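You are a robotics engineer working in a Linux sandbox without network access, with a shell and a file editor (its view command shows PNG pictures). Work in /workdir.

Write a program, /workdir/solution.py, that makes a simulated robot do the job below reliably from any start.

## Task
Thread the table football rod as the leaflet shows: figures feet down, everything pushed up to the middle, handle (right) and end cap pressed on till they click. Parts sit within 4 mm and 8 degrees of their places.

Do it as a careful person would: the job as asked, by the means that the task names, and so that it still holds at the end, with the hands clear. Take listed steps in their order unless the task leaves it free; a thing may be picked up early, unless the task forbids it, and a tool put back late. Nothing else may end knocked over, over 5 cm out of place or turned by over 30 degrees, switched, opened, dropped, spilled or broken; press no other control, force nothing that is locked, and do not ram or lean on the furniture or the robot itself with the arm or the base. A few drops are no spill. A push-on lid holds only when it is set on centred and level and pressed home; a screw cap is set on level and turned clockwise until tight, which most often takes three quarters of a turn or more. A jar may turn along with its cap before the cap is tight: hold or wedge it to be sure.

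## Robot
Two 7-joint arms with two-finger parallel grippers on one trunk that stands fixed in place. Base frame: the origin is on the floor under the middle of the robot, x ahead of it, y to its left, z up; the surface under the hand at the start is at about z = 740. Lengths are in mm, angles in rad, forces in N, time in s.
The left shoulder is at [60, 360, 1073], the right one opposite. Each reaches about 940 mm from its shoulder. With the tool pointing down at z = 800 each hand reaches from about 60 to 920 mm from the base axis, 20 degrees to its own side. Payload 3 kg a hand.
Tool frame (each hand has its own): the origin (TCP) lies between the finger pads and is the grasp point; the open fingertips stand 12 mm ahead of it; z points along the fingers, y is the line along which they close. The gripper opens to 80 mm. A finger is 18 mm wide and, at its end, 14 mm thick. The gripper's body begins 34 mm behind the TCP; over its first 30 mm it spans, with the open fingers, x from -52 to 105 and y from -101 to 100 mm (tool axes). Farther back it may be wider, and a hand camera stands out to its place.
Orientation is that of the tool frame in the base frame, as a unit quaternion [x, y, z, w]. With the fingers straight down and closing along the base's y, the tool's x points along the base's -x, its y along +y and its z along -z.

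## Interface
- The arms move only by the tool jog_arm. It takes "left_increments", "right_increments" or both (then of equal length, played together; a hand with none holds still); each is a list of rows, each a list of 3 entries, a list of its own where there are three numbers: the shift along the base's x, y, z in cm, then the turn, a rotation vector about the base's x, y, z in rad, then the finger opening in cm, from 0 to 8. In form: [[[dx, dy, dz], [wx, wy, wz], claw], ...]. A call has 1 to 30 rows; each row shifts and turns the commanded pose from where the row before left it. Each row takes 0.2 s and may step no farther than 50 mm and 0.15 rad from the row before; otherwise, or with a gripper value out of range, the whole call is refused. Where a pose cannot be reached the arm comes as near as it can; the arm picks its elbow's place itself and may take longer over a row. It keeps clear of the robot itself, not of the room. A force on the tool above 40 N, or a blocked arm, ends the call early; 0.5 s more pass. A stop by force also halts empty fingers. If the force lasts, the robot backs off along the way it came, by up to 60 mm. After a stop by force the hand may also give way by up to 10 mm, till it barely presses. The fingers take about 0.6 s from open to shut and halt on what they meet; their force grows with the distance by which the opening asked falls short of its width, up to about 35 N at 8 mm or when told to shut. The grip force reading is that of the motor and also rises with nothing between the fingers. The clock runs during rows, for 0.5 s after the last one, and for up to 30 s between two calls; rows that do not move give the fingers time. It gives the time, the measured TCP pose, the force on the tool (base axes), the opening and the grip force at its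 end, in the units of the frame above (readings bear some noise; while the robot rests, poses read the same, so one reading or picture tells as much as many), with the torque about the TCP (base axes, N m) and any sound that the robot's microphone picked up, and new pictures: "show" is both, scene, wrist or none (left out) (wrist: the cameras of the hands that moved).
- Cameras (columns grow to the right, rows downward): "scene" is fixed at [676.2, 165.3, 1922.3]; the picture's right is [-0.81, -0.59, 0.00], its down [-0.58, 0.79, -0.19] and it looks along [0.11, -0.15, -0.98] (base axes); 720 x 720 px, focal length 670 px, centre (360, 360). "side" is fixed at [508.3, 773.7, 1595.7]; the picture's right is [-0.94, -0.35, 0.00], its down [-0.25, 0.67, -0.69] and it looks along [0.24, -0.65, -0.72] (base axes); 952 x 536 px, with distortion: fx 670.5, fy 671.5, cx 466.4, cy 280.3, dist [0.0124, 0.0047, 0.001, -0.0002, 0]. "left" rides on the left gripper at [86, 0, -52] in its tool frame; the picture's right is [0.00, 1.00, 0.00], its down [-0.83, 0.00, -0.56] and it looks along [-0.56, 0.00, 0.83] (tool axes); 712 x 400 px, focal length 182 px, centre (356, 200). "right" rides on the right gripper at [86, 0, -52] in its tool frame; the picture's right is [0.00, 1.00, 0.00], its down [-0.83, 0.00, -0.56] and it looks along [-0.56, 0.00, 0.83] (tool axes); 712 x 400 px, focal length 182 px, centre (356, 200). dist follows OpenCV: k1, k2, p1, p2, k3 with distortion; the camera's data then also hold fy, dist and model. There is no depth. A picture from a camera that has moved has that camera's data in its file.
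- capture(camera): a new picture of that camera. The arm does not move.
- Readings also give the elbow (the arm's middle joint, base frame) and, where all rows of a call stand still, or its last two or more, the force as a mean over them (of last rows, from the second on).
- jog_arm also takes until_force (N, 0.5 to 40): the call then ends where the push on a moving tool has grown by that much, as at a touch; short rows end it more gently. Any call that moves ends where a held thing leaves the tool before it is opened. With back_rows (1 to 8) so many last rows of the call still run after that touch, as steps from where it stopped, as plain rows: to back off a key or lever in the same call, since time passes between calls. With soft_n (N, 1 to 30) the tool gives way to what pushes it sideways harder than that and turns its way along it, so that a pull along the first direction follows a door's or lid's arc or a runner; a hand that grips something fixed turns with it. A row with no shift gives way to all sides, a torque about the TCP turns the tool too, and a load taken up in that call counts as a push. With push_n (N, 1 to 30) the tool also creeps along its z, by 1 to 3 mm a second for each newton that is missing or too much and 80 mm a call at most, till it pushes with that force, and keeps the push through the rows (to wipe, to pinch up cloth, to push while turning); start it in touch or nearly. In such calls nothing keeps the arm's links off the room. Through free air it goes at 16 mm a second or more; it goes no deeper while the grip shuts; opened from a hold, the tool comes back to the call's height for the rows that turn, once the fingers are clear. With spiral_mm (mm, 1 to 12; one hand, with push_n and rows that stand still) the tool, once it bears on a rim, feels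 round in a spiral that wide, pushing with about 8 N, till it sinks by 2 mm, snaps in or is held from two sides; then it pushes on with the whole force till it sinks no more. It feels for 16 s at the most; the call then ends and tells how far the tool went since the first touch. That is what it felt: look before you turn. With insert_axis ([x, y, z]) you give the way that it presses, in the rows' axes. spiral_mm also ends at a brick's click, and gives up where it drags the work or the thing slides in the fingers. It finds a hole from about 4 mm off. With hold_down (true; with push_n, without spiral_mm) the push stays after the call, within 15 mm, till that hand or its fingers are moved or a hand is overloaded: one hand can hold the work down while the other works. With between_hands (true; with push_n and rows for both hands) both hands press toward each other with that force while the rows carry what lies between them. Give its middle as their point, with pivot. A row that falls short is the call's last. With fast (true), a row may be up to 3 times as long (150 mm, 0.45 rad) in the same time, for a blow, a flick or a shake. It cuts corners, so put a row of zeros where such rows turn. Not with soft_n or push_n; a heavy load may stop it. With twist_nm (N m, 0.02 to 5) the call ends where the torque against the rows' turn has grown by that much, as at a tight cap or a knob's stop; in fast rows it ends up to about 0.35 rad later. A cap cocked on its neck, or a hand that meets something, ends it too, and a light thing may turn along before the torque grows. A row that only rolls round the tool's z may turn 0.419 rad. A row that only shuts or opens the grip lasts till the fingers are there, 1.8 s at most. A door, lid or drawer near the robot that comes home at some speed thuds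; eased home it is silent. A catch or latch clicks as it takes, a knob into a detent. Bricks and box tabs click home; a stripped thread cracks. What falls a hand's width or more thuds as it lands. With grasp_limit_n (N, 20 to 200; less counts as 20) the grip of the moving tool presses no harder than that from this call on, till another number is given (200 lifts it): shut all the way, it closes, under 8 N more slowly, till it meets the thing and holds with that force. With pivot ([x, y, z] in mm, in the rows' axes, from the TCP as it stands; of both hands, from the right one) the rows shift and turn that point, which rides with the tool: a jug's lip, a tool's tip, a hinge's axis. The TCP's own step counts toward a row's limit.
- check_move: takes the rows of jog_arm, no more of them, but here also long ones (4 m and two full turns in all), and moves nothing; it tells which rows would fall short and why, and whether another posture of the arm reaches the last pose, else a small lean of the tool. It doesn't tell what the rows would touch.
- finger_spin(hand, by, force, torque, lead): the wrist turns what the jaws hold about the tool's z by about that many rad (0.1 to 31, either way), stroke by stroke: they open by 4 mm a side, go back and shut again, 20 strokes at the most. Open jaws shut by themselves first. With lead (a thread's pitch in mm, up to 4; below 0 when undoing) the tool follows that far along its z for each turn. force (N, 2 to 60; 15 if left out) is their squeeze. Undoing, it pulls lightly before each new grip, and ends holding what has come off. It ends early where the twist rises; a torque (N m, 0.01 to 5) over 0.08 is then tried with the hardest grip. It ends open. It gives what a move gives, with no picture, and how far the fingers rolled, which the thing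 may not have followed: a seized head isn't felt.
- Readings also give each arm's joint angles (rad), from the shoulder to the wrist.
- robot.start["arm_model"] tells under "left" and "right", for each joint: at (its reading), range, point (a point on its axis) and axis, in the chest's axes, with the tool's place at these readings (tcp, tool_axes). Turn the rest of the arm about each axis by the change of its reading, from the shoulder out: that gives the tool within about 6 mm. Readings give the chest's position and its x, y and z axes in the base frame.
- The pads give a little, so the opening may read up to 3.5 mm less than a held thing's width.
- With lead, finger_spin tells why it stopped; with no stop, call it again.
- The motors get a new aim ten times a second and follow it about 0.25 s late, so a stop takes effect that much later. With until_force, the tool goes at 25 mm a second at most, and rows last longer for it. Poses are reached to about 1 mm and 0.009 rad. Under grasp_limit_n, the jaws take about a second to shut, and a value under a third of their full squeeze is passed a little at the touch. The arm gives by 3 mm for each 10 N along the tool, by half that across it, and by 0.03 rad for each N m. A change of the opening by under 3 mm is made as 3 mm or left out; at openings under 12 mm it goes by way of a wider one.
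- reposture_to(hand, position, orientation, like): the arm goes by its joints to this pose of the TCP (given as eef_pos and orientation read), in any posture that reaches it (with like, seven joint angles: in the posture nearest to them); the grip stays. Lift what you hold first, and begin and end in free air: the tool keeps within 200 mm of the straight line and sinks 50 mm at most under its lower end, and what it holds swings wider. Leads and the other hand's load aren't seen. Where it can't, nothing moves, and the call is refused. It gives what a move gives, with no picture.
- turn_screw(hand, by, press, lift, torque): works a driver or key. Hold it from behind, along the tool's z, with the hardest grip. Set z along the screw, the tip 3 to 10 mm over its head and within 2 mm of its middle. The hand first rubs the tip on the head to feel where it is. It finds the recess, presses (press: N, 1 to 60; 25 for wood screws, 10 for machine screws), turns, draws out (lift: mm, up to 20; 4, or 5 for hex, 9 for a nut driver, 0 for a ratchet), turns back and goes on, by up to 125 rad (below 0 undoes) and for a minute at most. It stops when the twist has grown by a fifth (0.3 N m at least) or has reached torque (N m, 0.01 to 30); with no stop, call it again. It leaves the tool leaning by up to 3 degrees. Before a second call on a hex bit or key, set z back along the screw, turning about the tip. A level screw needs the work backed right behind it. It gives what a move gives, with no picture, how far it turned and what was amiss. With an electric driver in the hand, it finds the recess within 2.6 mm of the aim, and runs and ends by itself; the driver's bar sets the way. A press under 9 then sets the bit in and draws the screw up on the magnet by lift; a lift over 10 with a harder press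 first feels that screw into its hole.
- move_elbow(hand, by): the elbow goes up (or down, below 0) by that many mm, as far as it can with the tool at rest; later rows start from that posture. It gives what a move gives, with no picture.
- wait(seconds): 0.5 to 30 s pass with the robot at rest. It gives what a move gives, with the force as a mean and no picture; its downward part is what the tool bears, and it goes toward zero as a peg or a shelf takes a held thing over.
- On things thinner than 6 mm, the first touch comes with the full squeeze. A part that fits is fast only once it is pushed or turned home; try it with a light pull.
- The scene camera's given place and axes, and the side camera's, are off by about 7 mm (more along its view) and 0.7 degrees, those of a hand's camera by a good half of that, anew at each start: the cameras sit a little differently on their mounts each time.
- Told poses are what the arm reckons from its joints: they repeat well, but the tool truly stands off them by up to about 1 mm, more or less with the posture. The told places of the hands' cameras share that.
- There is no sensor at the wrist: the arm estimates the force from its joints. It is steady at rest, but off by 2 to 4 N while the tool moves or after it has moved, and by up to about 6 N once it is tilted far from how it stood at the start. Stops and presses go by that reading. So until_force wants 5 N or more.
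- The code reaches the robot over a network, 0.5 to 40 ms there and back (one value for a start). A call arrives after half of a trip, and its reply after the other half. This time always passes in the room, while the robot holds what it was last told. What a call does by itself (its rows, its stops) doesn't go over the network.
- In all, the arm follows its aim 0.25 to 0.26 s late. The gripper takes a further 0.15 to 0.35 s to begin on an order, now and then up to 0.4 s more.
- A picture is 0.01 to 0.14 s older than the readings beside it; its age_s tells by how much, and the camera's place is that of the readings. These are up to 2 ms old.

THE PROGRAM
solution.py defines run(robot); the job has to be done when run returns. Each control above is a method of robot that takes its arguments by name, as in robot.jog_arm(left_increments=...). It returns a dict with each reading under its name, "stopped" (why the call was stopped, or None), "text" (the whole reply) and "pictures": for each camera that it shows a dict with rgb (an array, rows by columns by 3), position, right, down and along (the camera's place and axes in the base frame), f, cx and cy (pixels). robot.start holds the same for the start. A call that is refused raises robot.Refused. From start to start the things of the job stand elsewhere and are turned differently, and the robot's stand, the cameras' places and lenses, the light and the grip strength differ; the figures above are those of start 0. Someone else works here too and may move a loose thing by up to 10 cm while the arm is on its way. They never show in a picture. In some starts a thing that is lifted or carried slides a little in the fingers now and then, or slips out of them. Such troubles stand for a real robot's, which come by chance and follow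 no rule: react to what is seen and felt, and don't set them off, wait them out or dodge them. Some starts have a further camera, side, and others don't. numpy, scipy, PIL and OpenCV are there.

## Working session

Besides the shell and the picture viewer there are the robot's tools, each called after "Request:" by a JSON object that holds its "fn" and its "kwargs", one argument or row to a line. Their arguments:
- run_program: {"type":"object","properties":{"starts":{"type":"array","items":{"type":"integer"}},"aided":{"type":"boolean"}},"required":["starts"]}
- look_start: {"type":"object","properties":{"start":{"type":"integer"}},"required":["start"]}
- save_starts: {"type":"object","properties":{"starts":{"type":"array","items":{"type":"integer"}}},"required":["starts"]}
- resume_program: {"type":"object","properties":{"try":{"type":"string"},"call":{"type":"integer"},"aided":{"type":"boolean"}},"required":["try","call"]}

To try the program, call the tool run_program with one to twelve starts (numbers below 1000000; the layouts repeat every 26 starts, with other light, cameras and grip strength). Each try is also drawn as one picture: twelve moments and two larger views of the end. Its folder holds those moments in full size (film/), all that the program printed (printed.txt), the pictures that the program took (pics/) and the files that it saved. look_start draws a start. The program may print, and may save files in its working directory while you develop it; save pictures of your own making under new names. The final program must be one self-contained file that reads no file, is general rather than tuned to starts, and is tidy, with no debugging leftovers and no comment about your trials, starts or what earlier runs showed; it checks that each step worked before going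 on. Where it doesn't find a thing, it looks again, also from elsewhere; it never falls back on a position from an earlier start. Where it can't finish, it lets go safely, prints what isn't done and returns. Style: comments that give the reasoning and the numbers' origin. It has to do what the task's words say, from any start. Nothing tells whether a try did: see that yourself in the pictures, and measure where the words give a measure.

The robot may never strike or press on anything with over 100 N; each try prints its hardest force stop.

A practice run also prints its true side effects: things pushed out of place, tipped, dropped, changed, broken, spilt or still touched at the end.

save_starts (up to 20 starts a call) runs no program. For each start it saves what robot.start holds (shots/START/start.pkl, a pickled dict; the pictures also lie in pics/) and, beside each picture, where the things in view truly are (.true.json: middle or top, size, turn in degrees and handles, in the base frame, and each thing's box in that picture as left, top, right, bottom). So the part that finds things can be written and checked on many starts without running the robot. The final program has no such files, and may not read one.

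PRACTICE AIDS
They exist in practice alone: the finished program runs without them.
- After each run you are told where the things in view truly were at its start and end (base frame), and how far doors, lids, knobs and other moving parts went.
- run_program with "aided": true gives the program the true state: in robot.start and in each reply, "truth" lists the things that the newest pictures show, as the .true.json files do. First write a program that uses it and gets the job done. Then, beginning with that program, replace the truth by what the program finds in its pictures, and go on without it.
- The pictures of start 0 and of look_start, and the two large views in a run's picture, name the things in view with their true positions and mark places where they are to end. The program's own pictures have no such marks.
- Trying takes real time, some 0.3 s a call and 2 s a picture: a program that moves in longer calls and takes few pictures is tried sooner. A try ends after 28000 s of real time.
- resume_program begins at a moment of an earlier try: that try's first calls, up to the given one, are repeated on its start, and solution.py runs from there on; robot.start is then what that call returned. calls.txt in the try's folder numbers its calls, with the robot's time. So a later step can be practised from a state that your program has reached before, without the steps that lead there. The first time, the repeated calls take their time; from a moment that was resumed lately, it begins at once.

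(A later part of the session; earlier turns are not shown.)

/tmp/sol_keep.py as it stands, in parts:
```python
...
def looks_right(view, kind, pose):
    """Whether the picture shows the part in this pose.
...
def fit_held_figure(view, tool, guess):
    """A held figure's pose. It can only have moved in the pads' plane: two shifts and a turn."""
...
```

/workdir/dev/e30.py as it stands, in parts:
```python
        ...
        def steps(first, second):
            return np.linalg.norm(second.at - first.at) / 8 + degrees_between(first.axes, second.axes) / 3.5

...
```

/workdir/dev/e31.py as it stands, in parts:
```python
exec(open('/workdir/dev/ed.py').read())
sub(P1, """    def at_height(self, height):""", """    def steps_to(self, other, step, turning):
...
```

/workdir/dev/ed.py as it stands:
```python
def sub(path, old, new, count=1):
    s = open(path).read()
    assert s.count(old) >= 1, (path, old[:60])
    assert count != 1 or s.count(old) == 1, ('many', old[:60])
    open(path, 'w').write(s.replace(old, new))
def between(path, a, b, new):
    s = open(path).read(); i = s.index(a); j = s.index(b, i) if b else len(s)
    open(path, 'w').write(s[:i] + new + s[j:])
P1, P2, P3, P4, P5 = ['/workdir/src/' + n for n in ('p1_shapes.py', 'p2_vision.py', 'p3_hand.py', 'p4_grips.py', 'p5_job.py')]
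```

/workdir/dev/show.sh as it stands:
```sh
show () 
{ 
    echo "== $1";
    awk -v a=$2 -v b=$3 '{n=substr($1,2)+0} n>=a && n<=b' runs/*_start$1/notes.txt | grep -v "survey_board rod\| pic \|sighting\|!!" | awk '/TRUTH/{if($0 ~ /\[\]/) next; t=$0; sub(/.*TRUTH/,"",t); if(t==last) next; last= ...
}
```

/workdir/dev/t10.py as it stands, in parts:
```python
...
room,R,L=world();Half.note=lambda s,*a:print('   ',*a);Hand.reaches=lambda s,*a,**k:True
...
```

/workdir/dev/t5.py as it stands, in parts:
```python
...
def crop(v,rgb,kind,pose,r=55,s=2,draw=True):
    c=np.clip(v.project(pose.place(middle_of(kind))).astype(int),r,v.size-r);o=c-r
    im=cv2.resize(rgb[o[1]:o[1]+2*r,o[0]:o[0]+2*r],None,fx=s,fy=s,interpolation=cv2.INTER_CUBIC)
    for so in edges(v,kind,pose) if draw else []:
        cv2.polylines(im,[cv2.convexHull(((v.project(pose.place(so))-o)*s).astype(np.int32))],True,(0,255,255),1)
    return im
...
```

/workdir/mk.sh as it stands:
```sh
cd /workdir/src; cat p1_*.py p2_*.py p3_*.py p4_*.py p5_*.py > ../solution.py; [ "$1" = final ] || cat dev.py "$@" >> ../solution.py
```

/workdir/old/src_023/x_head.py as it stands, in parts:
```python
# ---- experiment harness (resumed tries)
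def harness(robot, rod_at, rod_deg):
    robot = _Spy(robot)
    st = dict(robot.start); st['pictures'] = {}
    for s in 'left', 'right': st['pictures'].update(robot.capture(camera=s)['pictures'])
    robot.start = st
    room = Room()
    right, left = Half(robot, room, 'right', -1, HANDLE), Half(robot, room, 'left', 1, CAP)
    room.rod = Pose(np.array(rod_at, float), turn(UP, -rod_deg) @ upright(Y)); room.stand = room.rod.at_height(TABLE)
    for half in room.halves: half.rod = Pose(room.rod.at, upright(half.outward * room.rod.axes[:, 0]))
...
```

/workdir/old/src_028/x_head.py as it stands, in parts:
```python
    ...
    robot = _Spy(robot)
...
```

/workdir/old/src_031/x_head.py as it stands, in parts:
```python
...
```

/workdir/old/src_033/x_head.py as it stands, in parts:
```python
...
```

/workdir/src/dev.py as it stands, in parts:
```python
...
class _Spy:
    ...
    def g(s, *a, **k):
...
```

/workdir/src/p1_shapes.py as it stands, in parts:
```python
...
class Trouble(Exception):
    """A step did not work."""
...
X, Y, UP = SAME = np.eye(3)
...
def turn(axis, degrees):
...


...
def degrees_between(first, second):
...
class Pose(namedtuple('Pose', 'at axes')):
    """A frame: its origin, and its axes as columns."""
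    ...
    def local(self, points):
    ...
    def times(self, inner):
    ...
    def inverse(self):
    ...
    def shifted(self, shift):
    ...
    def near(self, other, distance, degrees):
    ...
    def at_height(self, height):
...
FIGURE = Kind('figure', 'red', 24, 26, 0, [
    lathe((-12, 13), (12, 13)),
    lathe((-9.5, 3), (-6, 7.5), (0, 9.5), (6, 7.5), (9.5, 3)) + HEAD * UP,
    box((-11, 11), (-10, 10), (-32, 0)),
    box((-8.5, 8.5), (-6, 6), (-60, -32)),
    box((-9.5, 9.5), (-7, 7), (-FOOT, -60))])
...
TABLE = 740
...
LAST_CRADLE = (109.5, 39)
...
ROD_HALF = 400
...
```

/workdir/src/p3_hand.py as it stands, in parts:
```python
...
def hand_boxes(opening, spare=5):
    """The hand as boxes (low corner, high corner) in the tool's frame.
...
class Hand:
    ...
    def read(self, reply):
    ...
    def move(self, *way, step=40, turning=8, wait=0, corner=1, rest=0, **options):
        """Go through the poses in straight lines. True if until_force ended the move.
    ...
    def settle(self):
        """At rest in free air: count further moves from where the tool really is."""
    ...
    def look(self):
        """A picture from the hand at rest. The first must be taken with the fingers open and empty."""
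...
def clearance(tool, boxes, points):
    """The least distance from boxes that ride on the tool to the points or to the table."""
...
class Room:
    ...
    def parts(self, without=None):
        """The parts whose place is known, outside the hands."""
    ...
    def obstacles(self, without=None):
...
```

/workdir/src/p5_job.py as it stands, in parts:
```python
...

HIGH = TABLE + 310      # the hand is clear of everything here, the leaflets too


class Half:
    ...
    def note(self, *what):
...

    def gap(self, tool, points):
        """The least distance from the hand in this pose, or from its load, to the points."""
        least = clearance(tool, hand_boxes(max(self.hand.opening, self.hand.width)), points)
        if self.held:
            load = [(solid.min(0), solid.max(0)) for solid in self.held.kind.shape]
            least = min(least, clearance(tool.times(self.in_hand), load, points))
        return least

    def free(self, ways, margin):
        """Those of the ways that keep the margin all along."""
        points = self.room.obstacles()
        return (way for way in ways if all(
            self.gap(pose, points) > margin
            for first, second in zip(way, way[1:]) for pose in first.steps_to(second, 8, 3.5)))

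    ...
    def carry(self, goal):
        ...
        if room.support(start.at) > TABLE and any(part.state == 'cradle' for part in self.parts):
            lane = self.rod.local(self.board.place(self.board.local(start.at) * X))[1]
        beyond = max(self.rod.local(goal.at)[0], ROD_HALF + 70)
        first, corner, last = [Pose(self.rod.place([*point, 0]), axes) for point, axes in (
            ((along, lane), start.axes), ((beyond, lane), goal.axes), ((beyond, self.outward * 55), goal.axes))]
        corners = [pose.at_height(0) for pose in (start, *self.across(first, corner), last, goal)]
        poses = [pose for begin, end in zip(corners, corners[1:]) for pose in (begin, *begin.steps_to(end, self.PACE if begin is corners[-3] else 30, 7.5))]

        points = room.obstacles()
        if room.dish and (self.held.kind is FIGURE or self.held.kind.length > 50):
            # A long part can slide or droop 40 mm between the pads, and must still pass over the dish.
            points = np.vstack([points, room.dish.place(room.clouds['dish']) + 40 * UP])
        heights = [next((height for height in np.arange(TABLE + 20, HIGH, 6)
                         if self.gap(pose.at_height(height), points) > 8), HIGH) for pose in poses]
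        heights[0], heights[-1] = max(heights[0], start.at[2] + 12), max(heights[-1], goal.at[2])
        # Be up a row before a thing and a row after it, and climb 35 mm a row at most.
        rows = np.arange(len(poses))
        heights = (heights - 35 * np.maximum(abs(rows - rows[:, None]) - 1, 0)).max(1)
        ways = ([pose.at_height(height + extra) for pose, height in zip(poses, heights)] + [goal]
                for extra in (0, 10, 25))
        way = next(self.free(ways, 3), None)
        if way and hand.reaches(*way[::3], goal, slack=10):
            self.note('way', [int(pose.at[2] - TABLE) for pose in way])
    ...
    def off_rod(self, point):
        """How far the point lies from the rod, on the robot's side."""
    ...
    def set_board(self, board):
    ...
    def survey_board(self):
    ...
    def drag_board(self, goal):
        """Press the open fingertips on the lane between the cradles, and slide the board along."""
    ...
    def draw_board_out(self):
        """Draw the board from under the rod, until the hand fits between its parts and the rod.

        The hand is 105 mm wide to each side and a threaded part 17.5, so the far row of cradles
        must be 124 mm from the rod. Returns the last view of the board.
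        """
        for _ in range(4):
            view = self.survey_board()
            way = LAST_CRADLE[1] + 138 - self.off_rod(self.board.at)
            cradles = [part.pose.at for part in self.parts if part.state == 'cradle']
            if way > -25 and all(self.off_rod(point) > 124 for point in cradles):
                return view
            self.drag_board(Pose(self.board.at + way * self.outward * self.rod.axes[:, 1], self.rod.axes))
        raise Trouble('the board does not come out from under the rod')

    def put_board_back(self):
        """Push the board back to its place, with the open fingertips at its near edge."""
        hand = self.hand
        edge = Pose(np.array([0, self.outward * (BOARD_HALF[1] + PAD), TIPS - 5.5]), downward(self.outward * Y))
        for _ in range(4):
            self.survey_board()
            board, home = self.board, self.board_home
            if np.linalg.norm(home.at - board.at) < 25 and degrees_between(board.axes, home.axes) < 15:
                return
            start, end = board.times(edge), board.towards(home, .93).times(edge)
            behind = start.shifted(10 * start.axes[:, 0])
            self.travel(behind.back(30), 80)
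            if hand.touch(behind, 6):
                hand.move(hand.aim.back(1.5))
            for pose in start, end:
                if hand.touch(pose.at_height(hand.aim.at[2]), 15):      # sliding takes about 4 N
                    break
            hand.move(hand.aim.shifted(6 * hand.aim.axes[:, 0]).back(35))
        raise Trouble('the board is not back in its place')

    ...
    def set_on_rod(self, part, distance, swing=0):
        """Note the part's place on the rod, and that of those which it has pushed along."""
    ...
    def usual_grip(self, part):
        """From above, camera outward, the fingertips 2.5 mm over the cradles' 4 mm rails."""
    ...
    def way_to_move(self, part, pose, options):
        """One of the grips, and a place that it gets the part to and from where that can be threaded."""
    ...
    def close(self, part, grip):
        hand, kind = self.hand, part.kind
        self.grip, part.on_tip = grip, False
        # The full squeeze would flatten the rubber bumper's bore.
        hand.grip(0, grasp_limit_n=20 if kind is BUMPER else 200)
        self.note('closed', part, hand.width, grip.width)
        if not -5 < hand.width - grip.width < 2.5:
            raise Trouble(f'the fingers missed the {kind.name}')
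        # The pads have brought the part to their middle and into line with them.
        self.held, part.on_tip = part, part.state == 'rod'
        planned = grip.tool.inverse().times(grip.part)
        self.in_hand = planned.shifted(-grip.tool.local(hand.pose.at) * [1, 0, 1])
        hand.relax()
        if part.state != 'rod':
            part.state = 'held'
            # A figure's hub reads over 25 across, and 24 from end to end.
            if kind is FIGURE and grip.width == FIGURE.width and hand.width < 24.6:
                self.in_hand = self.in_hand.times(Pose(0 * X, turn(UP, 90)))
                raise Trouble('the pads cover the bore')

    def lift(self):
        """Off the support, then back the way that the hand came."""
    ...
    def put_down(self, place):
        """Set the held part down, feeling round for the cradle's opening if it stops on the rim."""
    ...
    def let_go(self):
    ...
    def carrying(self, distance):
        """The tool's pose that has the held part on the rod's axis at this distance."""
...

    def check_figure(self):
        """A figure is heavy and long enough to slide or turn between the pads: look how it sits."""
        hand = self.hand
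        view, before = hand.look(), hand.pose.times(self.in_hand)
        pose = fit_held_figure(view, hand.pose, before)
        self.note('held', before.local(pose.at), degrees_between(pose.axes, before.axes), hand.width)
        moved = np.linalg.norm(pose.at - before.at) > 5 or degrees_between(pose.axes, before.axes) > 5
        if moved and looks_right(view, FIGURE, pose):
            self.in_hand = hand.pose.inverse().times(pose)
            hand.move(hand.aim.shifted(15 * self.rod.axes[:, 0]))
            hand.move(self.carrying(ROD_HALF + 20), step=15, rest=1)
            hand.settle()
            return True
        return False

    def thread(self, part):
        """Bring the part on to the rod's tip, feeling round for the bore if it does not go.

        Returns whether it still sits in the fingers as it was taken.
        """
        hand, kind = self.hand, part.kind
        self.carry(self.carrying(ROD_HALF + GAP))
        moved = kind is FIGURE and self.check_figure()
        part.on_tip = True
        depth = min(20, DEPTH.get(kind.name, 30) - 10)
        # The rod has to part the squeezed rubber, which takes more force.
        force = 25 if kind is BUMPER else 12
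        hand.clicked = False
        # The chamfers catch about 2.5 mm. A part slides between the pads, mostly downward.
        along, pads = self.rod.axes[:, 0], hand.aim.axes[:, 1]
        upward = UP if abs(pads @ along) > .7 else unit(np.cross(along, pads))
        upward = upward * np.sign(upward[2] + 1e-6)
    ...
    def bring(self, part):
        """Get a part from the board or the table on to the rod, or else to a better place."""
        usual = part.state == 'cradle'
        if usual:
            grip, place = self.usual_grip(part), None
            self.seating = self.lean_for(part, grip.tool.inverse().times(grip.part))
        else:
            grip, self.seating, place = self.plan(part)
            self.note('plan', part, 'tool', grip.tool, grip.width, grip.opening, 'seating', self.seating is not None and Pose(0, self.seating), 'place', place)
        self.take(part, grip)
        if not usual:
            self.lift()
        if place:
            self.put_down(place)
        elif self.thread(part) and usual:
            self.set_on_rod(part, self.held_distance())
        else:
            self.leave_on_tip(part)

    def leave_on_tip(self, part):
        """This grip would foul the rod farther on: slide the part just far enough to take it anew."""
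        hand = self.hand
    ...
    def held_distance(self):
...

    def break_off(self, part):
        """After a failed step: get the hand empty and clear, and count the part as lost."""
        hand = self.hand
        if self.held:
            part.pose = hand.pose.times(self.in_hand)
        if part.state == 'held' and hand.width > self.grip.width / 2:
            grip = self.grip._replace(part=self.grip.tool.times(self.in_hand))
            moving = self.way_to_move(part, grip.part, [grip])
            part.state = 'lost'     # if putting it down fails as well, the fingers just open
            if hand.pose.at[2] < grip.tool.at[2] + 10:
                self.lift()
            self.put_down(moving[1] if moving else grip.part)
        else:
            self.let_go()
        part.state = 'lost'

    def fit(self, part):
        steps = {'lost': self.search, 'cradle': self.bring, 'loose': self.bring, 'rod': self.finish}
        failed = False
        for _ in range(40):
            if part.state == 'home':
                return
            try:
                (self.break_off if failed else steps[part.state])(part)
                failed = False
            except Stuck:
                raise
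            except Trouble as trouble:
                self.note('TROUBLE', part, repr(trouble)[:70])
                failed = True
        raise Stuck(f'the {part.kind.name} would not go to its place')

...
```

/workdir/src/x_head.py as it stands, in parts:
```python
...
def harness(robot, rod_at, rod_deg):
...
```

```bash
cd /workdir && . dev/show.sh; show 312 0 2000 190 400 | grep -v " way \| locate\| closed\| in hand\| home\| seen\| thread\| press" | head -60; grep -h "TROUBLE\|SHORT\|UNWIND\|NO CARRY\|held thing\|limit" runs/036_start31[3-9]/notes.txt runs/036_start32*/notes.txt -H | sed 's/runs.036_start//; s/.notes.txt//; s/ \+/ /g' | cut -c1-150 | head -40
```

```text
== 312
5 survey_room rod [824.5 80.3 854.5] -1.03 board [ 708.4 -166.3] -0.09
43 feel_rod rod [820.1 79.8 854.8] -0.04 board [ 647.8 -167.7] -1.84
53 TROUBLE figure Jolt('stopped in row 21 (right hand): the force on the tool passed its
95 close figure [653.4 90.5 759.7] x[ 5 14 -99] z[ 8 99 14] 1.62 [T, T, T]
143 survey_room rod [823. 83.9 854.5] 0.18 board [650.3 256.2] 4.68
181 feel_rod rod [820.7 81.4 855.5] -0.08 board [649.3 255.9] 5.05
193 held [ 0.8 -0. -0.2] 0.38 25.60
232 held [ 1. -0. -0.7] 0.00 25.60
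333 UNWIND [819.3 401.8 918.8] x[ 0 100 0] z[ 0 0 -100] [698.2 366.6 828.9] x[ 9 100 0] z[ 0 0 -100]
353 close cap [698.6 360.4 757.6] x[ 6 100 0] z[ 0 0 100] 1.56 [T, T, T]
354 UNWIND [737.1 278.9 823.5] x[-100 0 0] z[ 0 0 -100] [699. 365.4 828.9] x[ 9 100 0] z[ 0 0 -100]
372 close cap [698.8 360.3 757.6] x[ 6 100 0] z[ 0 0 100] 1.59 [T, T, T]
373 UNWIND [737.7 279.6 823.1] x[-100 0 0] z[ 0 0 -100] [699.2 365.2 828.9] x[ 9 100 0] z[ 0 0 -100]
390 close cap [698.6 360.3 758. ] x[ 9 100 -3] z[ 0 3 100] 1.57 [T, T, T]
391 UNWIND [738.2 279.5 822.9] x[-100 0 0] z[ 0 0 -100] [699. 365.3 828.9] x[ 9 100 0] z[ 0 0 -100]
408 close cap [698.1 360.4 758. ] x[ 9 100 -3] z[ 0 3 100] 1.57 [T, T, T]
409 UNWIND [737.3 279.3 823. ] x[-100 0 0] z[ 0 0 -100] [698.5 365.3 828.9] x[ 9 100 0] z[ 0 0 -100]
426 close cap [698.2 360.3 758.2] x[ 11 99 -10] z[ 5 10 99] 1.59 [T, T, T]
427 UNWIND [737. 278.4 822.7] x[-100 1 0] z[ 0 0 -100] [698.7 365.3 828.9] x[ 9 100 0] z[ 0 0 -100]
444 close cap [698.3 360.4 757.9] x[ 9 99 -7] z[ 1 7 100] 1.56 [T, T, T]
445 UNWIND [737.5 278.8 822.9] x[-100 0 0] z[ 0 0 -100] [698.7 365.4 828.9] x[ 9 100 0] z[ 0 0 -100]
462 close cap [698.4 360.5 758.1] x[ 9 100 0] z[ 0 0 100] 1.56 [T, T, T]
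463 UNWIND [737.5 279. 823.3] x[-100 0 0] z[ 0 0 -100] [698.8 365.5 828.9] x[ 9 100 0] z[ 0 0 -100]
480 close cap [698.8 360.7 758. ] x[ 8 100 -3] z[ 0 3 100] 1.59 [T, T, T]
481 UNWIND [737.8 279.2 823.1] x[-100 0 0] z[ 0 0 -100] [699.2 365.7 828.9] x[ 9 100 0] z[ 0 0 -100]
498 close cap [698.4 360.4 757.9] x[11 99 -7] z[ 1 7 100] 1.60 [T, T, T]
499 UNWIND [737.7 279.5 823. ] x[-100 0 0] z[ 0 0 -100] [698.9 365.4 828.9] x[ 9 100 0] z[ 0 0 -100]
517 close cap [698.7 360.3 758. ] x[ 9 100 -3] z[ 0 3 100] 1.56 [T, T, T]
518 UNWIND [738.1 279.2 822.8] x[-100 0 0] z[ 0 0 -100] [699.2 365.3 828.9] x[ 9 100 0] z[ 0 0 -100]
535 close cap [698.8 360.6 757.6] x[ 7 100 0] z[ 0 0 100] 1.58 [T, T, T]
536 UNWIND [737.8 278.9 822.6] x[-100 1 0] z[ 0 0 -100] [699.3 365.6 828.9] x[ 9 100 0] z[ 0 0 -100]
553 close cap [698.3 360.3 757.9] x[ 9 99 -7] z[ 1 7 100] 1.56 [T, T, T]
554 UNWIND [737.8 279.8 823.1] x[-100 0 0] z[ 0 0 -100] [698.8 365.3 828.9] x[ 9 100 0] z[ 0 0 -100]
571 close cap [698.5 360.7 757.5] x[ 9 100 -3] z[ 0 3 100] 1.60 [T, T, T]
572 UNWIND [738.6 278.7 823. ] x[-100 0 0] z[ 0 0 -100] [699. 365.7 828.9] x[ 9 100 0] z[ 0 0 -100]
317:[375 512] !! carry thread stopped in row 23 (left hand): the held thing left the tool; the comma None
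317:[375 512] l TROUBLE spring Trouble('stopped in row 23 (left hand): the held thing left the tool; 
319:[130 176] !! carry thread stopped in row 8 (right hand): the held thing left the tool; the comma None
319:[130 176] r TROUBLE spring Trouble('stopped in row 8 (right hand): the held thing left the tool; 
319:[472 624] l UNWIND [819.7 402. 918. ] x[ 0 100 0] z[ 0 0 -100] [697.2 386.7 828.9] x[ 8 100 0] z[ 0 0 -100]
319:[475 630] l TROUBLE cap Trouble('there is no way for the arm')
320:[44 55] r TROUBLE prepare Trouble('the board does not come out from under the rod')
```

View /workdir/runs/036_start312/film.png

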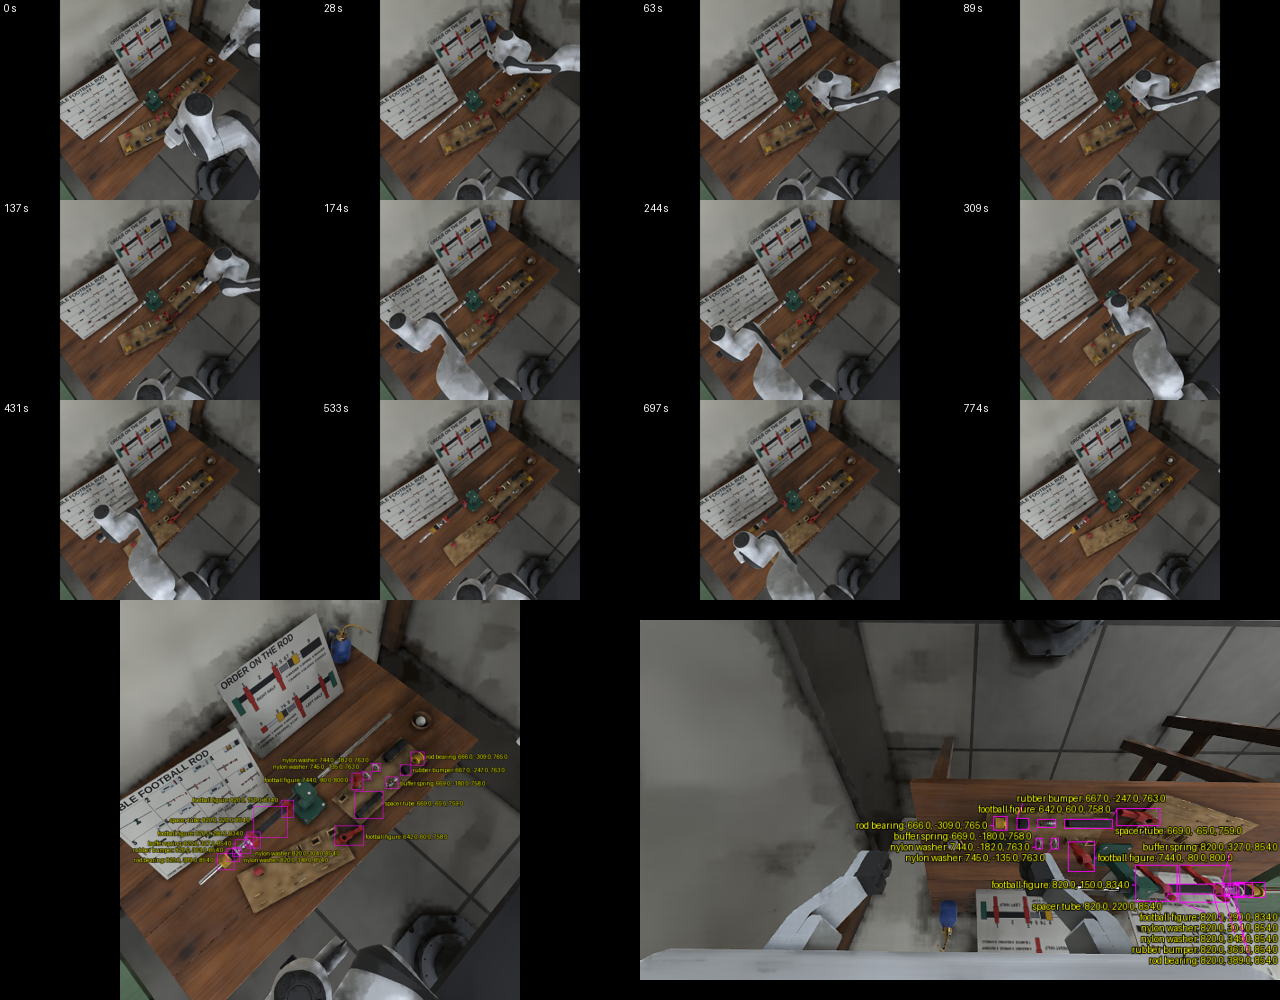

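```bash
cd /workdir && awk '{n=substr($1,2)+0} n>=43 && n<=100' runs/036_start312/notes.txt | sed 's/ \+/ /g' | cut -c1-230; sed -n 50,72p runs/036_start312/calls.txt | tr '\n' ';'; echo; for r in runs/036*; do echo -n "${r: -3}: "; grep "survey_board rod" $r/notes.txt | awk '{n=substr($1,2)+0} {print}' | sed 's/.*\] \([rl]\) survey_board.*board \[ *\([0-9]*\)[.0-9]* .*\] \(.*\)/\1\2@\3/' | tr '\n' ' ' | cut -c1-210; echo; done
```

```text
[43 59] r feel_rod rod [820.1 79.8 854.8] -0.04 board [ 647.8 -167.7] -1.84
[47 62] pic 4 take
[47 62] r locate figure [-0.4 -4.3 0. ] 0.00 0.51
[50 67] r closed figure 25.60 26
[52 68] r way [110, 110, 104, 99, 134, 134, 134, 110, 98, 98, 98, 104, 104, 110, 110, 110, 86, 100, 135, 170, 170, 170, 170, 170, 135, 118, 118]
[53 73] !! carry thread stopped in row 21 (right hand): the force on the tool passed its limit None
[53 73] r TROUBLE figure Jolt('stopped in row 21 (right hand): the force on the tool passed its
[83 104] pic 5 survey_board
[83 104] r survey_board rod [820.1 79.8 854.8] -0.04 board [ 647.9 -167.2] -1.73
[83 104] r sighting figure [661.1 96.6 752. ] x[ 0 0 -100] z[10 99 0] 1.55
[87 107] pic 6 look_down_on
[91 109] pic 7 look_down_on
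[95 111] pic 8 look_down_on
[95 111] r close figure [653.4 90.5 759.7] x[ 5 14 -99] z[ 8 99 14] 1.62 [np.True_, np.True_, np.True_]
[100 125] pic 9 survey_board
[100 125] r survey_board rod [820.1 79.8 854.8] -0.04 board [ 647.7 -166.8] -1.79
50 67.0 s jog_arm;51 67.7 s jog_arm;52 68.7 s check_move;53 73.2 s jog_arm;54 73.2 s check_move;55 73.4 s check_move;56 73.4 s check_move;57 73.4 s check_move;58 73.4 s check_move;59 73.6 s check_move;60 77.9 s jog_arm;61 79.3 s jog_arm;62 80.2 s jog_arm;63 81.4 s jog_arm;64 82.4 s jog_arm;65 83.4 s jog_arm;66 84.5 s jog_arm;67 85.7 s jog_arm;68 86.7 s jog_arm;69 87.8 s jog_arm;70 89.0 s jog_arm;71 90.0 s jog_arm;72 91.1 s jog_arm;
312: r711@-0.34 r710@-0.47 r647@-1.84 r647@-1.73 r647@-1.79 r706@-1.42 l694@17.16 l694@17.41 l651@4.91 l651@4.80 l651@4.93 l649@5.05 l649@5.17 l649@5.10 l649@5.04 l649@5.10 l649@5.04 l649@5.17 l649@5.04 l649@5.10 l6

313: r660@3.56 r660@3.49 r648@1.12 r649@1.19 l652@2.07 l652@2.13 l652@2.19 

314: r726@15.87 r726@15.68 r646@0.43 r647@0.36 r725@10.23 l711@18.69 l712@18.69 l644@4.82 l643@4.91 l709@13.04 

315: r653@0.68 r653@0.87 r652@0.58 l660@-5.43 l660@-5.31 l646@-1.87 l643@-2.04 

316: r667@0.91 r668@0.79 r646@0.60 r645@0.46 l700@6.28 l700@6.34 l650@0.28 l650@0.52 l696@5.40 

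317: r673@-3.24 r673@-3.30 r644@0.70 r643@0.85 r670@-1.96 l650@2.43 l650@2.49 l650@2.58 l650@2.83 

318: r713@-9.39 r713@-9.39 r650@4.04 r647@3.61 r646@3.46 r712@-3.73 l712@14.21 l713@14.39 l651@0.64 l650@0.83 l714@8.58 

319: r663@0.71 r663@0.64 r648@-0.48 r649@0.11 r651@-1.39 l684@13.17 l684@13.23 l649@4.48 l649@4.12 l649@4.00 l684@9.25 

320: r680@5.72 r680@5.72 r647@6.91 r647@7.03 r647@7.22 r640@5.58 r640@5.58 r640@5.75 r675@5.38 l659@-2.58 l659@-2.58 l639@-1.83 l639@-1.79 

321: r713@20.52 r713@20.52 r644@2.52 r644@2.52 r714@11.90 l689@-10.71 l689@-10.59 l643@0.04 l642@-0.04 l690@-5.36 

322: r677@-1.96 r677@-2.09 r650@1.97 r651@2.00 r676@0.12 l688@13.78 l688@13.59 l638@1.84 l638@1.60 l687@8.04 

323: r691@-14.64 r691@-14.46 r645@-2.71 r644@-2.79 r692@-8.67 l676@3.64 l676@3.77 l648@0.21 l648@0.25 l675@2.75 
```

```bash
cd /workdir && cat > solution.py <<'E'
from PIL import Image
def run(robot):
    s = robot.start
    print(s['text'][:700])
    o = robot.capture(camera='right')
    print([(t['name'], t['centre'], t['yaw'], t['tilt']) for t in o['truth'] if 'figure' in t['name']])
    a = Image.fromarray(o['pictures']['right']['rgb'])
    b = Image.fromarray(robot.capture(camera='scene')['pictures']['scene']['rgb']).crop((380, 100, 720, 440)).resize((400, 400))
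    m = Image.new('RGB', (1112, 400)); m.paste(a, (0, 0)); m.paste(b, (712, 0)); m.save('both.png')
E
```

```text
(no output)
```

Request:
{"fn": "resume_program", "kwargs": {
  "try": "036_start312",
  "call": 53,
  "aided": true
}}

```text
start 312: the program ran to its end; ended at 73 s after 2 calls; force stops 1, the hardest at 51 N; side effects: rod right player is still touched; picture: runs/037_start312/film.png
truly, at the start (base frame, mm): football figure middle [748.0, -18.0, 800.0], turned -89.0 degrees; spacer tube middle [672.0, -64.0, 759.0], turned -89.0 degrees; football figure middle [748.0, -78.0, 800.0], turned -89.0 degrees; nylon washer middle [749.0, -133.0, 763.0], turned -89.0 degrees; buffer spring middle [673.0, -179.0, 758.0], turned -89.0 degrees; nylon washer middle [749.0, -180.0, 763.0], turned -89.0 degrees; rubber bumper middle [674.0, -247.0, 762.0], turned -89.0 degrees; rod bearing middle [675.0, -309.0, 765.0], turned -89.0 degrees; football figure middle [687.0, 94.0, 800.0], turned -107.0 degrees; spacer tube middle [628.0, 159.0, 759.0], turned -107.0 degrees; football figure middle [705.0, 151.0, 800.0], turned -107.0 degrees; nylon washer middle [721.0, 203.0, 763.0], turned -107.0 degrees; buffer spring middle [662.0, 269.0, 758.0], turned -107.0 degrees; nylon washer middle [735.0, 248.0, 763.0], turned -107.0 degrees; rubber bumper middle [683.0, 334.0, 762.0], turned -107.0 degrees; rod bearing middle [701.0, 393.0, 765.0], turned -107.0 degrees
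truly, at the end (base frame, mm): football figure middle [653.0, -375.0, 793.0], turned -87.0 degrees; spacer tube middle [611.0, -62.0, 759.0], turned -91.0 degrees; football figure middle [687.0, -78.0, 800.0], turned -91.0 degrees; nylon washer middle [687.0, -133.0, 763.0], turned -91.0 degrees; buffer spring middle [610.0, -177.0, 759.0], turned -91.0 degrees; nylon washer middle [686.0, -180.0, 763.0], turned -91.0 degrees; rubber bumper middle [609.0, -245.0, 762.0], turned -91.0 degrees; rod bearing middle [608.0, -307.0, 765.0], turned -91.0 degrees; football figure middle [687.0, 94.0, 800.0], turned -107.0 degrees; spacer tube middle [628.0, 159.0, 759.0], turned -107.0 degrees; football figure middle [705.0, 151.0, 800.0], turned -107.0 degrees; nylon washer middle [721.0, 203.0, 763.0], turned -107.0 degrees; buffer spring middle [662.0, 269.0, 758.0], turned -107.0 degrees; nylon washer middle [735.0, 248.0, 763.0], turned -107.0 degrees; rubber bumper middle [683.0, 334.0, 762.0], turned -107.0 degrees; rod bearing middle [701.0, 393.0, 765.0], turned -107.0 degrees
time: 73.2
left_eef_pos: [449.9, 420.0, 1050.4]
left_orientation: [-0.001, 1.0, -0.001, 0.001]
left_contact_force: [0.5, 0.3, -1.2]
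left_wrist_torque: [-0.05, 0.05, 0.07]
left_gripper_width: 80.0
left_grip_force: 0.0
left_joint angles: [0.068, -0.457, -0.211, 2.583, -0.108, 1.009, -0.063]
left_elbow: [-6.1, 382.1, 1392.1]
right_eef_pos: [652.5, -381.7, 835.8]
right_orientation: [-0.703, 0.711, 0.001, 0.001]
right_contact_force: [-0.5, -1.0, 1.8]
right_wrist_torque: [-0.14, -0.07, -0.09]
right_gripper_width: 16.9
right_grip_force: 23.1
right_joint angles: [-0.293, 0.503, 0.255, 2.053, -0.211, 0.609, -1.456]
right_elbow: [279.0, -404.2, 1311.2]
right joints allow a turn about the tool's z of: 
[('football figure', [653.0, -375.0, 793.0], -87.0, 11), ('football figure', [687.0, -78.0, 800.0], -91.0, 0), ('football figure', [687.0, 94.0, 800.0], -107.0, 0), ('football figure', [705.0, 151.0, 800.0], -107.0, 0)]
```

```bash
cd /workdir && python3 - <<'E'
exec(open('dev/ed.py').read())
between(P5, "    def gap(", "    def free(", '''    def gap(self, tool, points, sag=0):
        """The least distance to the points from the hand in this pose, or its load, which may sag."""
        gaps = [clearance(tool, hand_boxes(max(self.hand.opening, self.hand.width)), points)]
        if self.held:
            load = [(solid.min(0), solid.max(0)) for solid in self.held.kind.shape]
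            gaps += [clearance(tool.times(self.in_hand).shifted(-drop * UP), load, points) for drop in {0, sag}]
        return min(gaps)

''')
between(P5, "        points = room.obstacles()\n        if room.dish and", "        heights[0], heights[-1]", '''        # A long part can slide or droop by 40 mm between the pads before it leaves them.
        points, sag = room.obstacles(), 40 * (self.held.kind is FIGURE or self.held.kind.length > 50)
        heights = [next((height for height in np.arange(TABLE + 20, HIGH, 6)
                         if self.gap(pose.at_height(height), points, sag) > 8), HIGH) for pose in poses]
''')
between(P5, "        The hand is 105 mm wide to each side and a threaded", "    def put_board_back(", '''        Returns the last view of the board.
        """
        # The board turns only in part with the fingers, so each further pull draws it out more.
        for spare in 14, 19, 24, 29:
            view = self.survey_board()
            way = LAST_CRADLE[1] + HAND_ROOM + spare - self.off_rod(self.board.at)
            cradles = [part.pose.at for part in self.parts if part.state == 'cradle']
            if way > -25 and all(self.off_rod(point) > HAND_ROOM + 2 for point in cradles):
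                return view
            self.drag_board(Pose(self.board.at + way * self.outward * self.rod.axes[:, 1], self.rod.axes))
        raise Trouble('the board does not come out from under the rod')

''')
sub(P5, "HIGH = TABLE + 310      # the hand is clear of everything here, the leaflets too\n",
 "HIGH = TABLE + 310      # the hand is clear of everything here, the leaflets too\nHAND_ROOM = 126         # from the rod to a part to be taken: half the hand, a bearing's radius, play\n")
sub(P5, '''        if usual:
            grip, place = self.usual_grip(part), None
''', '''        if usual:
            if self.off_rod(part.pose.at) < HAND_ROOM:
                self.draw_board_out()
            grip, place = self.usual_grip(part), None
''')
between(P5, "    def check_figure(", "    def thread(", '''    def load_moved(self):
        """A figure is heavy and long enough to slide or turn between the pads: look how it sits."""
        hand = self.hand
        if self.held.kind is not FIGURE:
            return False
        view, before = hand.look(), hand.pose.times(self.in_hand)
        pose = fit_held_figure(view, hand.pose, before)
        self.note('held', before.local(pose.at), degrees_between(pose.axes, before.axes), hand.width)
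        if pose.near(before, 5, 5) or not looks_right(view, FIGURE, pose):
            return False
        self.in_hand = hand.pose.inverse().times(pose)
        return True

''')
sub(P5, '''        moved = kind is FIGURE and self.check_figure()
''', '''        moved = self.load_moved()
        if moved:
            hand.move(hand.aim.shifted(15 * self.rod.axes[:, 0]))
            hand.move(self.carrying(ROD_HALF + 20), step=15, rest=1)
            hand.settle()
''')
sub(P5, '''            grip = self.grip._replace(part=self.grip.tool.times(self.in_hand))
''', '''            self.load_moved()
            grip = self.grip._replace(part=self.grip.tool.times(self.in_hand))
''')
E
sh mk.sh; cat dev/t10.py; python3 dev/t10.py 2>&1 | cut -c1-190 | head -24
```

```text
import sys;sys.path.insert(0,'/workdir/dev');sys.path.insert(0,'/workdir')
from mock import *
room,R,L=world();Half.note=lambda s,*a:print('   ',*a);Hand.reaches=lambda s,*a,**k:True
for h in R,L:
  for k,part in enumerate(h.parts):
    upto(h,k);g=h.usual_grip(part);h.held=part;part.state='held';h.in_hand=g.tool.inverse().times(g.part);h.hand.aim=g.tool;h.hand.opening=0;h.hand.width=part.kind.width
    h.hand.move=lambda *a,**k:None;h.arrive=lambda g:None;t=time.time();print(part.kind.name,end='');h.carry(h.carrying(410));h.held=None
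  print(time.time()-t)
figure    way [146, 146, 146, 134, 134, 134, 134, 134, 134, 134, 134, 134, 134, 134, 134, 135, 170, 170, 170, 170, 170, 170, 170, 135, 128, 128, 128, 118]
tube    way [80, 86, 86, 110, 128, 128, 128, 93, 86, 80, 80, 80, 80, 110, 110, 110, 110, 110, 110, 110, 110, 110, 110, 98, 104, 122, 122, 122]
figure    way [146, 146, 146, 134, 134, 134, 134, 134, 134, 134, 134, 134, 134, 135, 170, 170, 170, 170, 170, 170, 170, 135, 128, 128, 128, 118]
washer    way [44, 44, 44, 56, 62, 62, 62, 62, 68, 68, 68, 56, 74, 74, 74, 74, 74, 74, 74, 98, 104, 117, 117, 117]
spring    way [44, 56, 56, 56, 56, 56, 62, 62, 62, 62, 50, 74, 74, 74, 74, 74, 74, 74, 98, 104, 122, 122, 122]
washer    way [44, 44, 44, 56, 62, 62, 68, 68, 68, 68, 56, 74, 74, 74, 74, 74, 74, 74, 98, 104, 117, 117, 117]
bumper    way [44, 56, 56, 56, 62, 62, 62, 62, 62, 74, 74, 74, 74, 74, 74, 74, 98, 104, 118, 118, 118]
bearing    way [44, 62, 62, 62, 62, 56, 74, 74, 74, 74, 74, 74, 74, 98, 104, 115, 115, 115]
handle    way [80, 80, 80, 80, 80, 110, 110, 110, 110, 110, 110, 110, 110, 82, 117, 117, 117]
0.5816998481750488
figure    way [146, 146, 146, 134, 134, 134, 134, 134, 134, 134, 134, 134, 134, 134, 134, 134, 128, 128, 128, 128, 128, 128, 128, 128, 128, 118]
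tube    way [80, 86, 86, 110, 128, 128, 128, 93, 86, 80, 80, 80, 80, 80, 80, 80, 80, 80, 80, 80, 68, 98, 104, 122, 122, 122]
figure    way [146, 146, 146, 134, 134, 134, 134, 134, 134, 134, 134, 134, 134, 134, 128, 128, 128, 128, 128, 128, 128, 128, 128, 118]
washer    way [44, 44, 44, 56, 62, 62, 62, 56, 68, 68, 68, 68, 33, 32, 32, 32, 63, 98, 104, 117, 117, 117]
spring    way [44, 56, 56, 56, 56, 56, 62, 62, 62, 62, 62, 38, 38, 38, 38, 63, 98, 104, 122, 122, 122]
washer    way [44, 44, 44, 38, 62, 62, 68, 68, 68, 68, 33, 32, 32, 32, 63, 98, 104, 117, 117, 117]
bumper    way [44, 44, 44, 50, 62, 62, 62, 62, 38, 38, 38, 38, 63, 98, 104, 118, 118, 118]
bearing    way [44, 44, 44, 38, 38, 38, 38, 38, 38, 38, 63, 98, 104, 115, 115, 115]
cap    way [44, 44, 44, 44, 44, 38, 38, 38, 38, 63, 98, 104, 121, 121, 121]
0.20893311500549316
```

```bash
cd /workdir && python3 - <<'E'
import pickle, numpy as np
L=[]
with open('/workdir/runs/036_start312/log.pkl','rb') as f:
    while True:
        try: L.append(pickle.load(f))
        except EOFError: break
d=L[4]; mount=(d['pos']-d['p'])@d['R']; print(d['tag'],mount,d['boards'][1][0],d['cast'])
open('/workdir/src/x2.py','w').write(f'''
def run(robot):
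    robot, room, h, left = harness(robot, [820.1, 79.8, 854.8], -.04)
    hand = h.hand; hand.mount = np.array({mount.round(2).tolist()}); hand.opening = 0
    h.set_board(Pose(np.array([647.8, -167.7, 748]), turn(UP, -1.84) @ h.rod.axes))
    left.set_board(Pose(np.array({d['boards'][1][0].round(1).tolist()}), np.array({d['boards'][1][1].round(5).tolist()})))
    part = h.parts[0]; g = h.usual_grip(part)
    h.held, h.grip, h.in_hand, part.state = part, g, g.tool.inverse().times(g.part), 'held'
    room.dish = Pose(np.array([690., -440, 740]), SAME)
    h.break_off(part)
    h.fit(part)
    print(part.state)
''')
E
sh mk.sh x_head.py x2.py
```

```text
take [ 85.57918617   3.088216   -48.89255258] [698.98977086 248.41434446 748.        ] [-0.01404881 -0.03391504]
```

Request:
{"fn": "resume_program", "kwargs": {
  "try": "036_start312",
  "call": 53,
  "aided": true
}}

```text
start 312: the program crashed; ended at 140 s after 70 calls; force stops 1, the hardest at 51 N; side effects: none; picture: runs/038_start312/film.png
truly, at the start (base frame, mm): football figure middle [748.0, -18.0, 800.0], turned -89.0 degrees; spacer tube middle [672.0, -64.0, 759.0], turned -89.0 degrees; football figure middle [748.0, -78.0, 800.0], turned -89.0 degrees; nylon washer middle [749.0, -133.0, 763.0], turned -89.0 degrees; buffer spring middle [673.0, -179.0, 758.0], turned -89.0 degrees; nylon washer middle [749.0, -180.0, 763.0], turned -89.0 degrees; rubber bumper middle [674.0, -247.0, 762.0], turned -89.0 degrees; rod bearing middle [675.0, -309.0, 765.0], turned -89.0 degrees; football figure middle [687.0, 94.0, 800.0], turned -107.0 degrees; spacer tube middle [628.0, 159.0, 759.0], turned -107.0 degrees; football figure middle [705.0, 151.0, 800.0], turned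 -107.0 degrees; nylon washer middle [721.0, 203.0, 763.0], turned -107.0 degrees; buffer spring middle [662.0, 269.0, 758.0], turned -107.0 degrees; nylon washer middle [735.0, 248.0, 763.0], turned -107.0 degrees; rubber bumper middle [683.0, 334.0, 762.0], turned -107.0 degrees; rod bearing middle [701.0, 393.0, 765.0], turned -107.0 degrees
truly, at the end (base frame, mm): football figure middle [662.0, 45.0, 754.0], turned 38.0 degrees; spacer tube middle [611.0, -64.0, 759.0], turned -91.0 degrees; football figure middle [687.0, -80.0, 800.0], turned -91.0 degrees; nylon washer middle [687.0, -135.0, 763.0], turned -91.0 degrees; buffer spring middle [609.0, -178.0, 759.0], turned -91.0 degrees; nylon washer middle [686.0, -182.0, 763.0], turned -91.0 degrees; rubber bumper middle [608.0, -247.0, 762.0], turned -91.0 degrees; rod bearing middle [607.0, -308.0, 766.0], turned -91.0 degrees; football figure middle [688.0, 96.0, 800.0], turned -107.0 degrees; spacer tube middle [629.0, 162.0, 759.0], turned -107.0 degrees; football figure middle [706.0, 153.0, 800.0], turned -107.0 degrees; nylon washer middle [722.0, 206.0, 764.0], turned -107.0 degrees; buffer spring middle [663.0, 271.0, 758.0], turned -107.0 degrees; nylon washer middle [736.0, 251.0, 764.0], turned -107.0 degrees; rubber bumper middle [684.0, 336.0, 763.0], turned -107.0 degrees; rod bearing middle [702.0, 395.0, 766.0], turned -107.0 degrees
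Traceback (most recent call last):
  File "solution.py", line 1823, in run
    h.fit(part)
    ~~~~~^^^^^^
  File "solution.py", line 1797, in _fit1
    _fit0(s, part)
    ~~~~~^^^^^^^^^
  File "solution.py", line 1649, in fit
    (self.break_off if failed else steps[part.state])(part)
    ~~~~~~~~~~~~~~~~~~~~~~~~~~~~~~~~~~~~~~~~~~~~~~~~~^^^^^^
  File "solution.py", line 1527, in bring
    grip, self.seating, place = self.plan(part)
                                ~~~~~~~~~^^^^^^
  File "solution.py", line 1334, in plan
    raise Stuck(f'the {part.kind.name} lies where the hand cannot take it')
<run_path>.Stuck: the figure lies where the hand cannot take it
```

```bash
cd /workdir && sed 's/ \+/ /g' runs/038_start312/notes.txt | cut -c1-200 | head -20; cat runs/038_start312/calls.txt | sed -n 54,95p | tr '\n' ';'; python3 - <<'E'
import pickle, numpy as np
from PIL import Image
L=[]
with open('/workdir/runs/038_start312/log.pkl','rb') as f:
    while True:
        try: L.append(pickle.load(f))
        except EOFError: break
print(); print([(d['tag'],d['p'].round()) for d in L])
m=Image.new('RGB',(1424,400))
m.paste(Image.fromarray(L[0]['pic']['rgb']),(0,0)); m.paste(Image.fromarray(L[1]['pic']['rgb']),(712,0)); m.save('/workdir/v/t38.png')
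E
```

```text
[3 0] pic 0 load_moved
[3 0] r held [ -4.6 0. -21.8] 10.75 16.90
[33 106] pic 1 survey_board
[33 106] r survey_board rod [820.1 79.8 854.8] 0.04 board [ 647.9 -167.3] -1.71
[33 106] r sighting figure [650.3 54.4 753. ] x[-53 -85 0] z[-84 53 9] 1.67
[37 109] pic 2 look_down_on
[37 109] TRUTH [([662.0, 41.0, 754.0], 53.0, 90), ([687.0, -78.0, 800.0], -91.0, 0), ([687.0, 94.0, 800.0], -107.0, 0), ([705.0, 151.0, 800.0], -107.0, 0)]
[41 111] pic 3 look_down_on
[41 111] TRUTH [([662.0, 41.0, 754.0], 53.0, 90), ([687.0, 94.0, 800.0], -107.0, 0), ([705.0, 151.0, 800.0], -107.0, 0)]
[45 113] pic 4 look_down_on
[45 113] TRUTH [([662.0, 41.0, 754.0], 53.0, 90), ([687.0, -78.0, 800.0], -91.0, 0)]
[45 113] r close figure [645.7 54. 753.7] x[-60 -80 0] z[-80 60 2] 1.58 [np.True_, np.True_, np.True_]
[49 113] r plan figure tool [666.6 37.6 757.5] x[-50 78 37] z[-20 31 -93] 22 45.96 seating 0 x[100 0 0] z[ 0 -93 -36] place None
[52 122] pic 5 take
[52 122] r locate figure [ 0.1 -0. 0.1] 0.50 0.59
[55 126] r closed figure 25.10 22
[55 126] r TROUBLE figure Trouble('the fingers missed the figure')
[61 133] pic 6 survey_board
[61 133] r survey_board rod [820.1 79.8 854.8] 0.04 board [ 647.3 -169.4] -1.90
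[61 133] r sighting figure [653. 61.4 753. ] x[-72 -69 0] z[-69 72 9] 1.62
54 73.2 s capture;55 73.2 s capture;56 73.2 s capture;57 73.6 s check_move;58 73.8 s check_move;59 73.8 s check_move;60 73.8 s check_move;61 73.8 s check_move;62 74.0 s check_move;63 78.5 s jog_arm;64 81.1 s jog_arm;65 82.1 s jog_arm;66 83.2 s jog_arm;67 84.3 s jog_arm;68 85.3 s jog_arm;69 86.5 s jog_arm;70 87.7 s jog_arm;71 88.7 s jog_arm;72 89.8 s jog_arm;73 90.9 s jog_arm;74 92.0 s jog_arm;75 93.1 s jog_arm;76 94.3 s jog_arm;77 95.3 s jog_arm;78 96.4 s jog_arm;79 97.6 s jog_arm;80 98.6 s jog_arm;81 99.3 s jog_arm;82 101.0 s jog_arm;83 102.3 s jog_arm;84 102.4 s check_move;85 105.9 s jog_arm;86 105.9 s capture;87 106.3 s check_move;88 106.4 s check_move;89 108.9 s jog_arm;90 108.9 s capture;91 109.2 s check_move;92 109.3 s check_move;93 111.0 s jog_arm;94 111.0 s capture;95 111.0 s check_move;
[('load_moved', array([ 652., -382.,  836.])), ('survey_board', array([ 622., -168.,  950.])), ('look_down_on', array([715.,  40., 875.])), ('look_down_on', array([673., 118., 877.])), ('look_down_on', array([674., -41., 876.])), ('take', array([678.,  18., 815.])), ('survey_board', array([ 623., -167.,  951.])), ('look_down_on', array([714.,  43., 876.])), ('look_down_on', array([674., 123., 876.])), ('look_down_on', array([673., -38., 876.]))]
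```

View /workdir/v/t38.png

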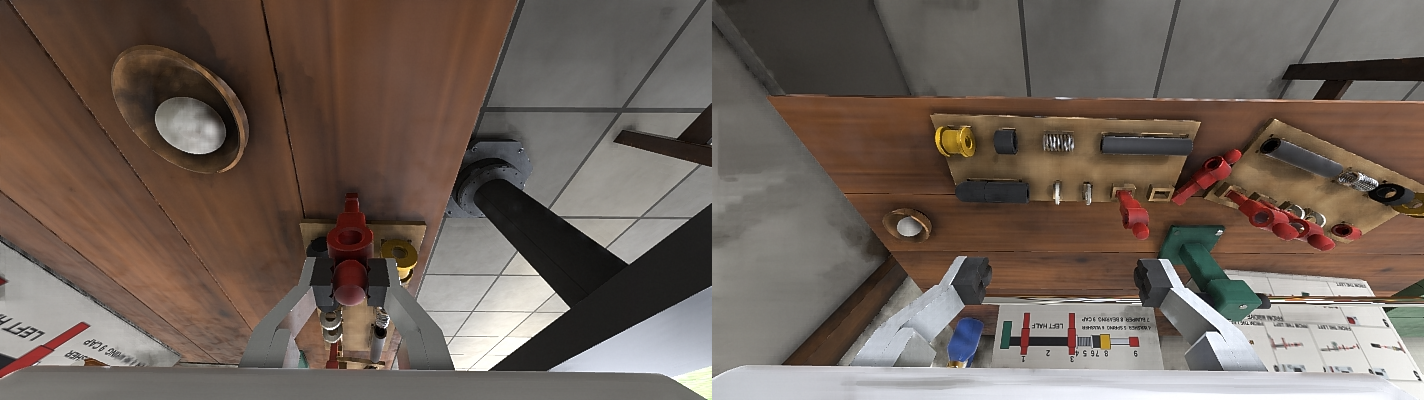

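```bash
cd /workdir && python3 - <<'E'
exec(open('dev/ed.py').read())
sub(P5, '''        if place:
            self.put_down(place)
        elif self.thread(part) and usual:
            self.set_on_rod(part, self.held_distance())
''', '''        if place:
            self.put_down(place)
        else:
            self.deliver(part, usual)

    def deliver(self, part, usual):
        if self.thread(part) and usual:
            self.set_on_rod(part, self.held_distance())
''')
between(P5, "    def break_off(", "    def fit(", '''    def still_held(self, part):
        return part.state == 'held' and self.hand.width > self.grip.width / 2

    def recover(self, part):
        """After a failed step. A figure that has only slid in the fingers can still go on the rod."""
        if self.still_held(part) and self.seating is not None and self.load_moved():
            self.deliver(part, False)
        else:
            self.break_off(part)

    def break_off(self, part):
        """Get the hand empty and clear, and count the part as lost."""
        hand = self.hand
        if self.held:
            part.pose = hand.pose.times(self.in_hand)
        if self.still_held(part):
            grip = self.grip._replace(part=self.grip.tool.times(self.in_hand))
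            moving = self.way_to_move(part, grip.part, [grip])
            part.state = 'lost'     # if putting it down fails as well, the fingers just open
            if hand.pose.at[2] < grip.tool.at[2] + 10:
                self.lift()
            self.put_down(moving[1] if moving else grip.part)
        else:
            self.let_go()
        part.state = 'lost'

''')
sub(P5, "(self.break_off if failed else steps[part.state])(part)", "(self.recover if failed else steps[part.state])(part)")
sub(P5, '''        if not -5 < hand.width - grip.width < 2.5:
''', '''        # The pads give by up to 3.5 mm. A lying figure may stay askew in them till it is lifted.
        if not -5 < hand.width - grip.width < (4.5 if kind is FIGURE else 2.5):
''')
sub('src/x2.py', "h.break_off(part)", "h.recover(part)")
E
sh mk.sh x_head.py x2.py
```

```text
(no output)
```

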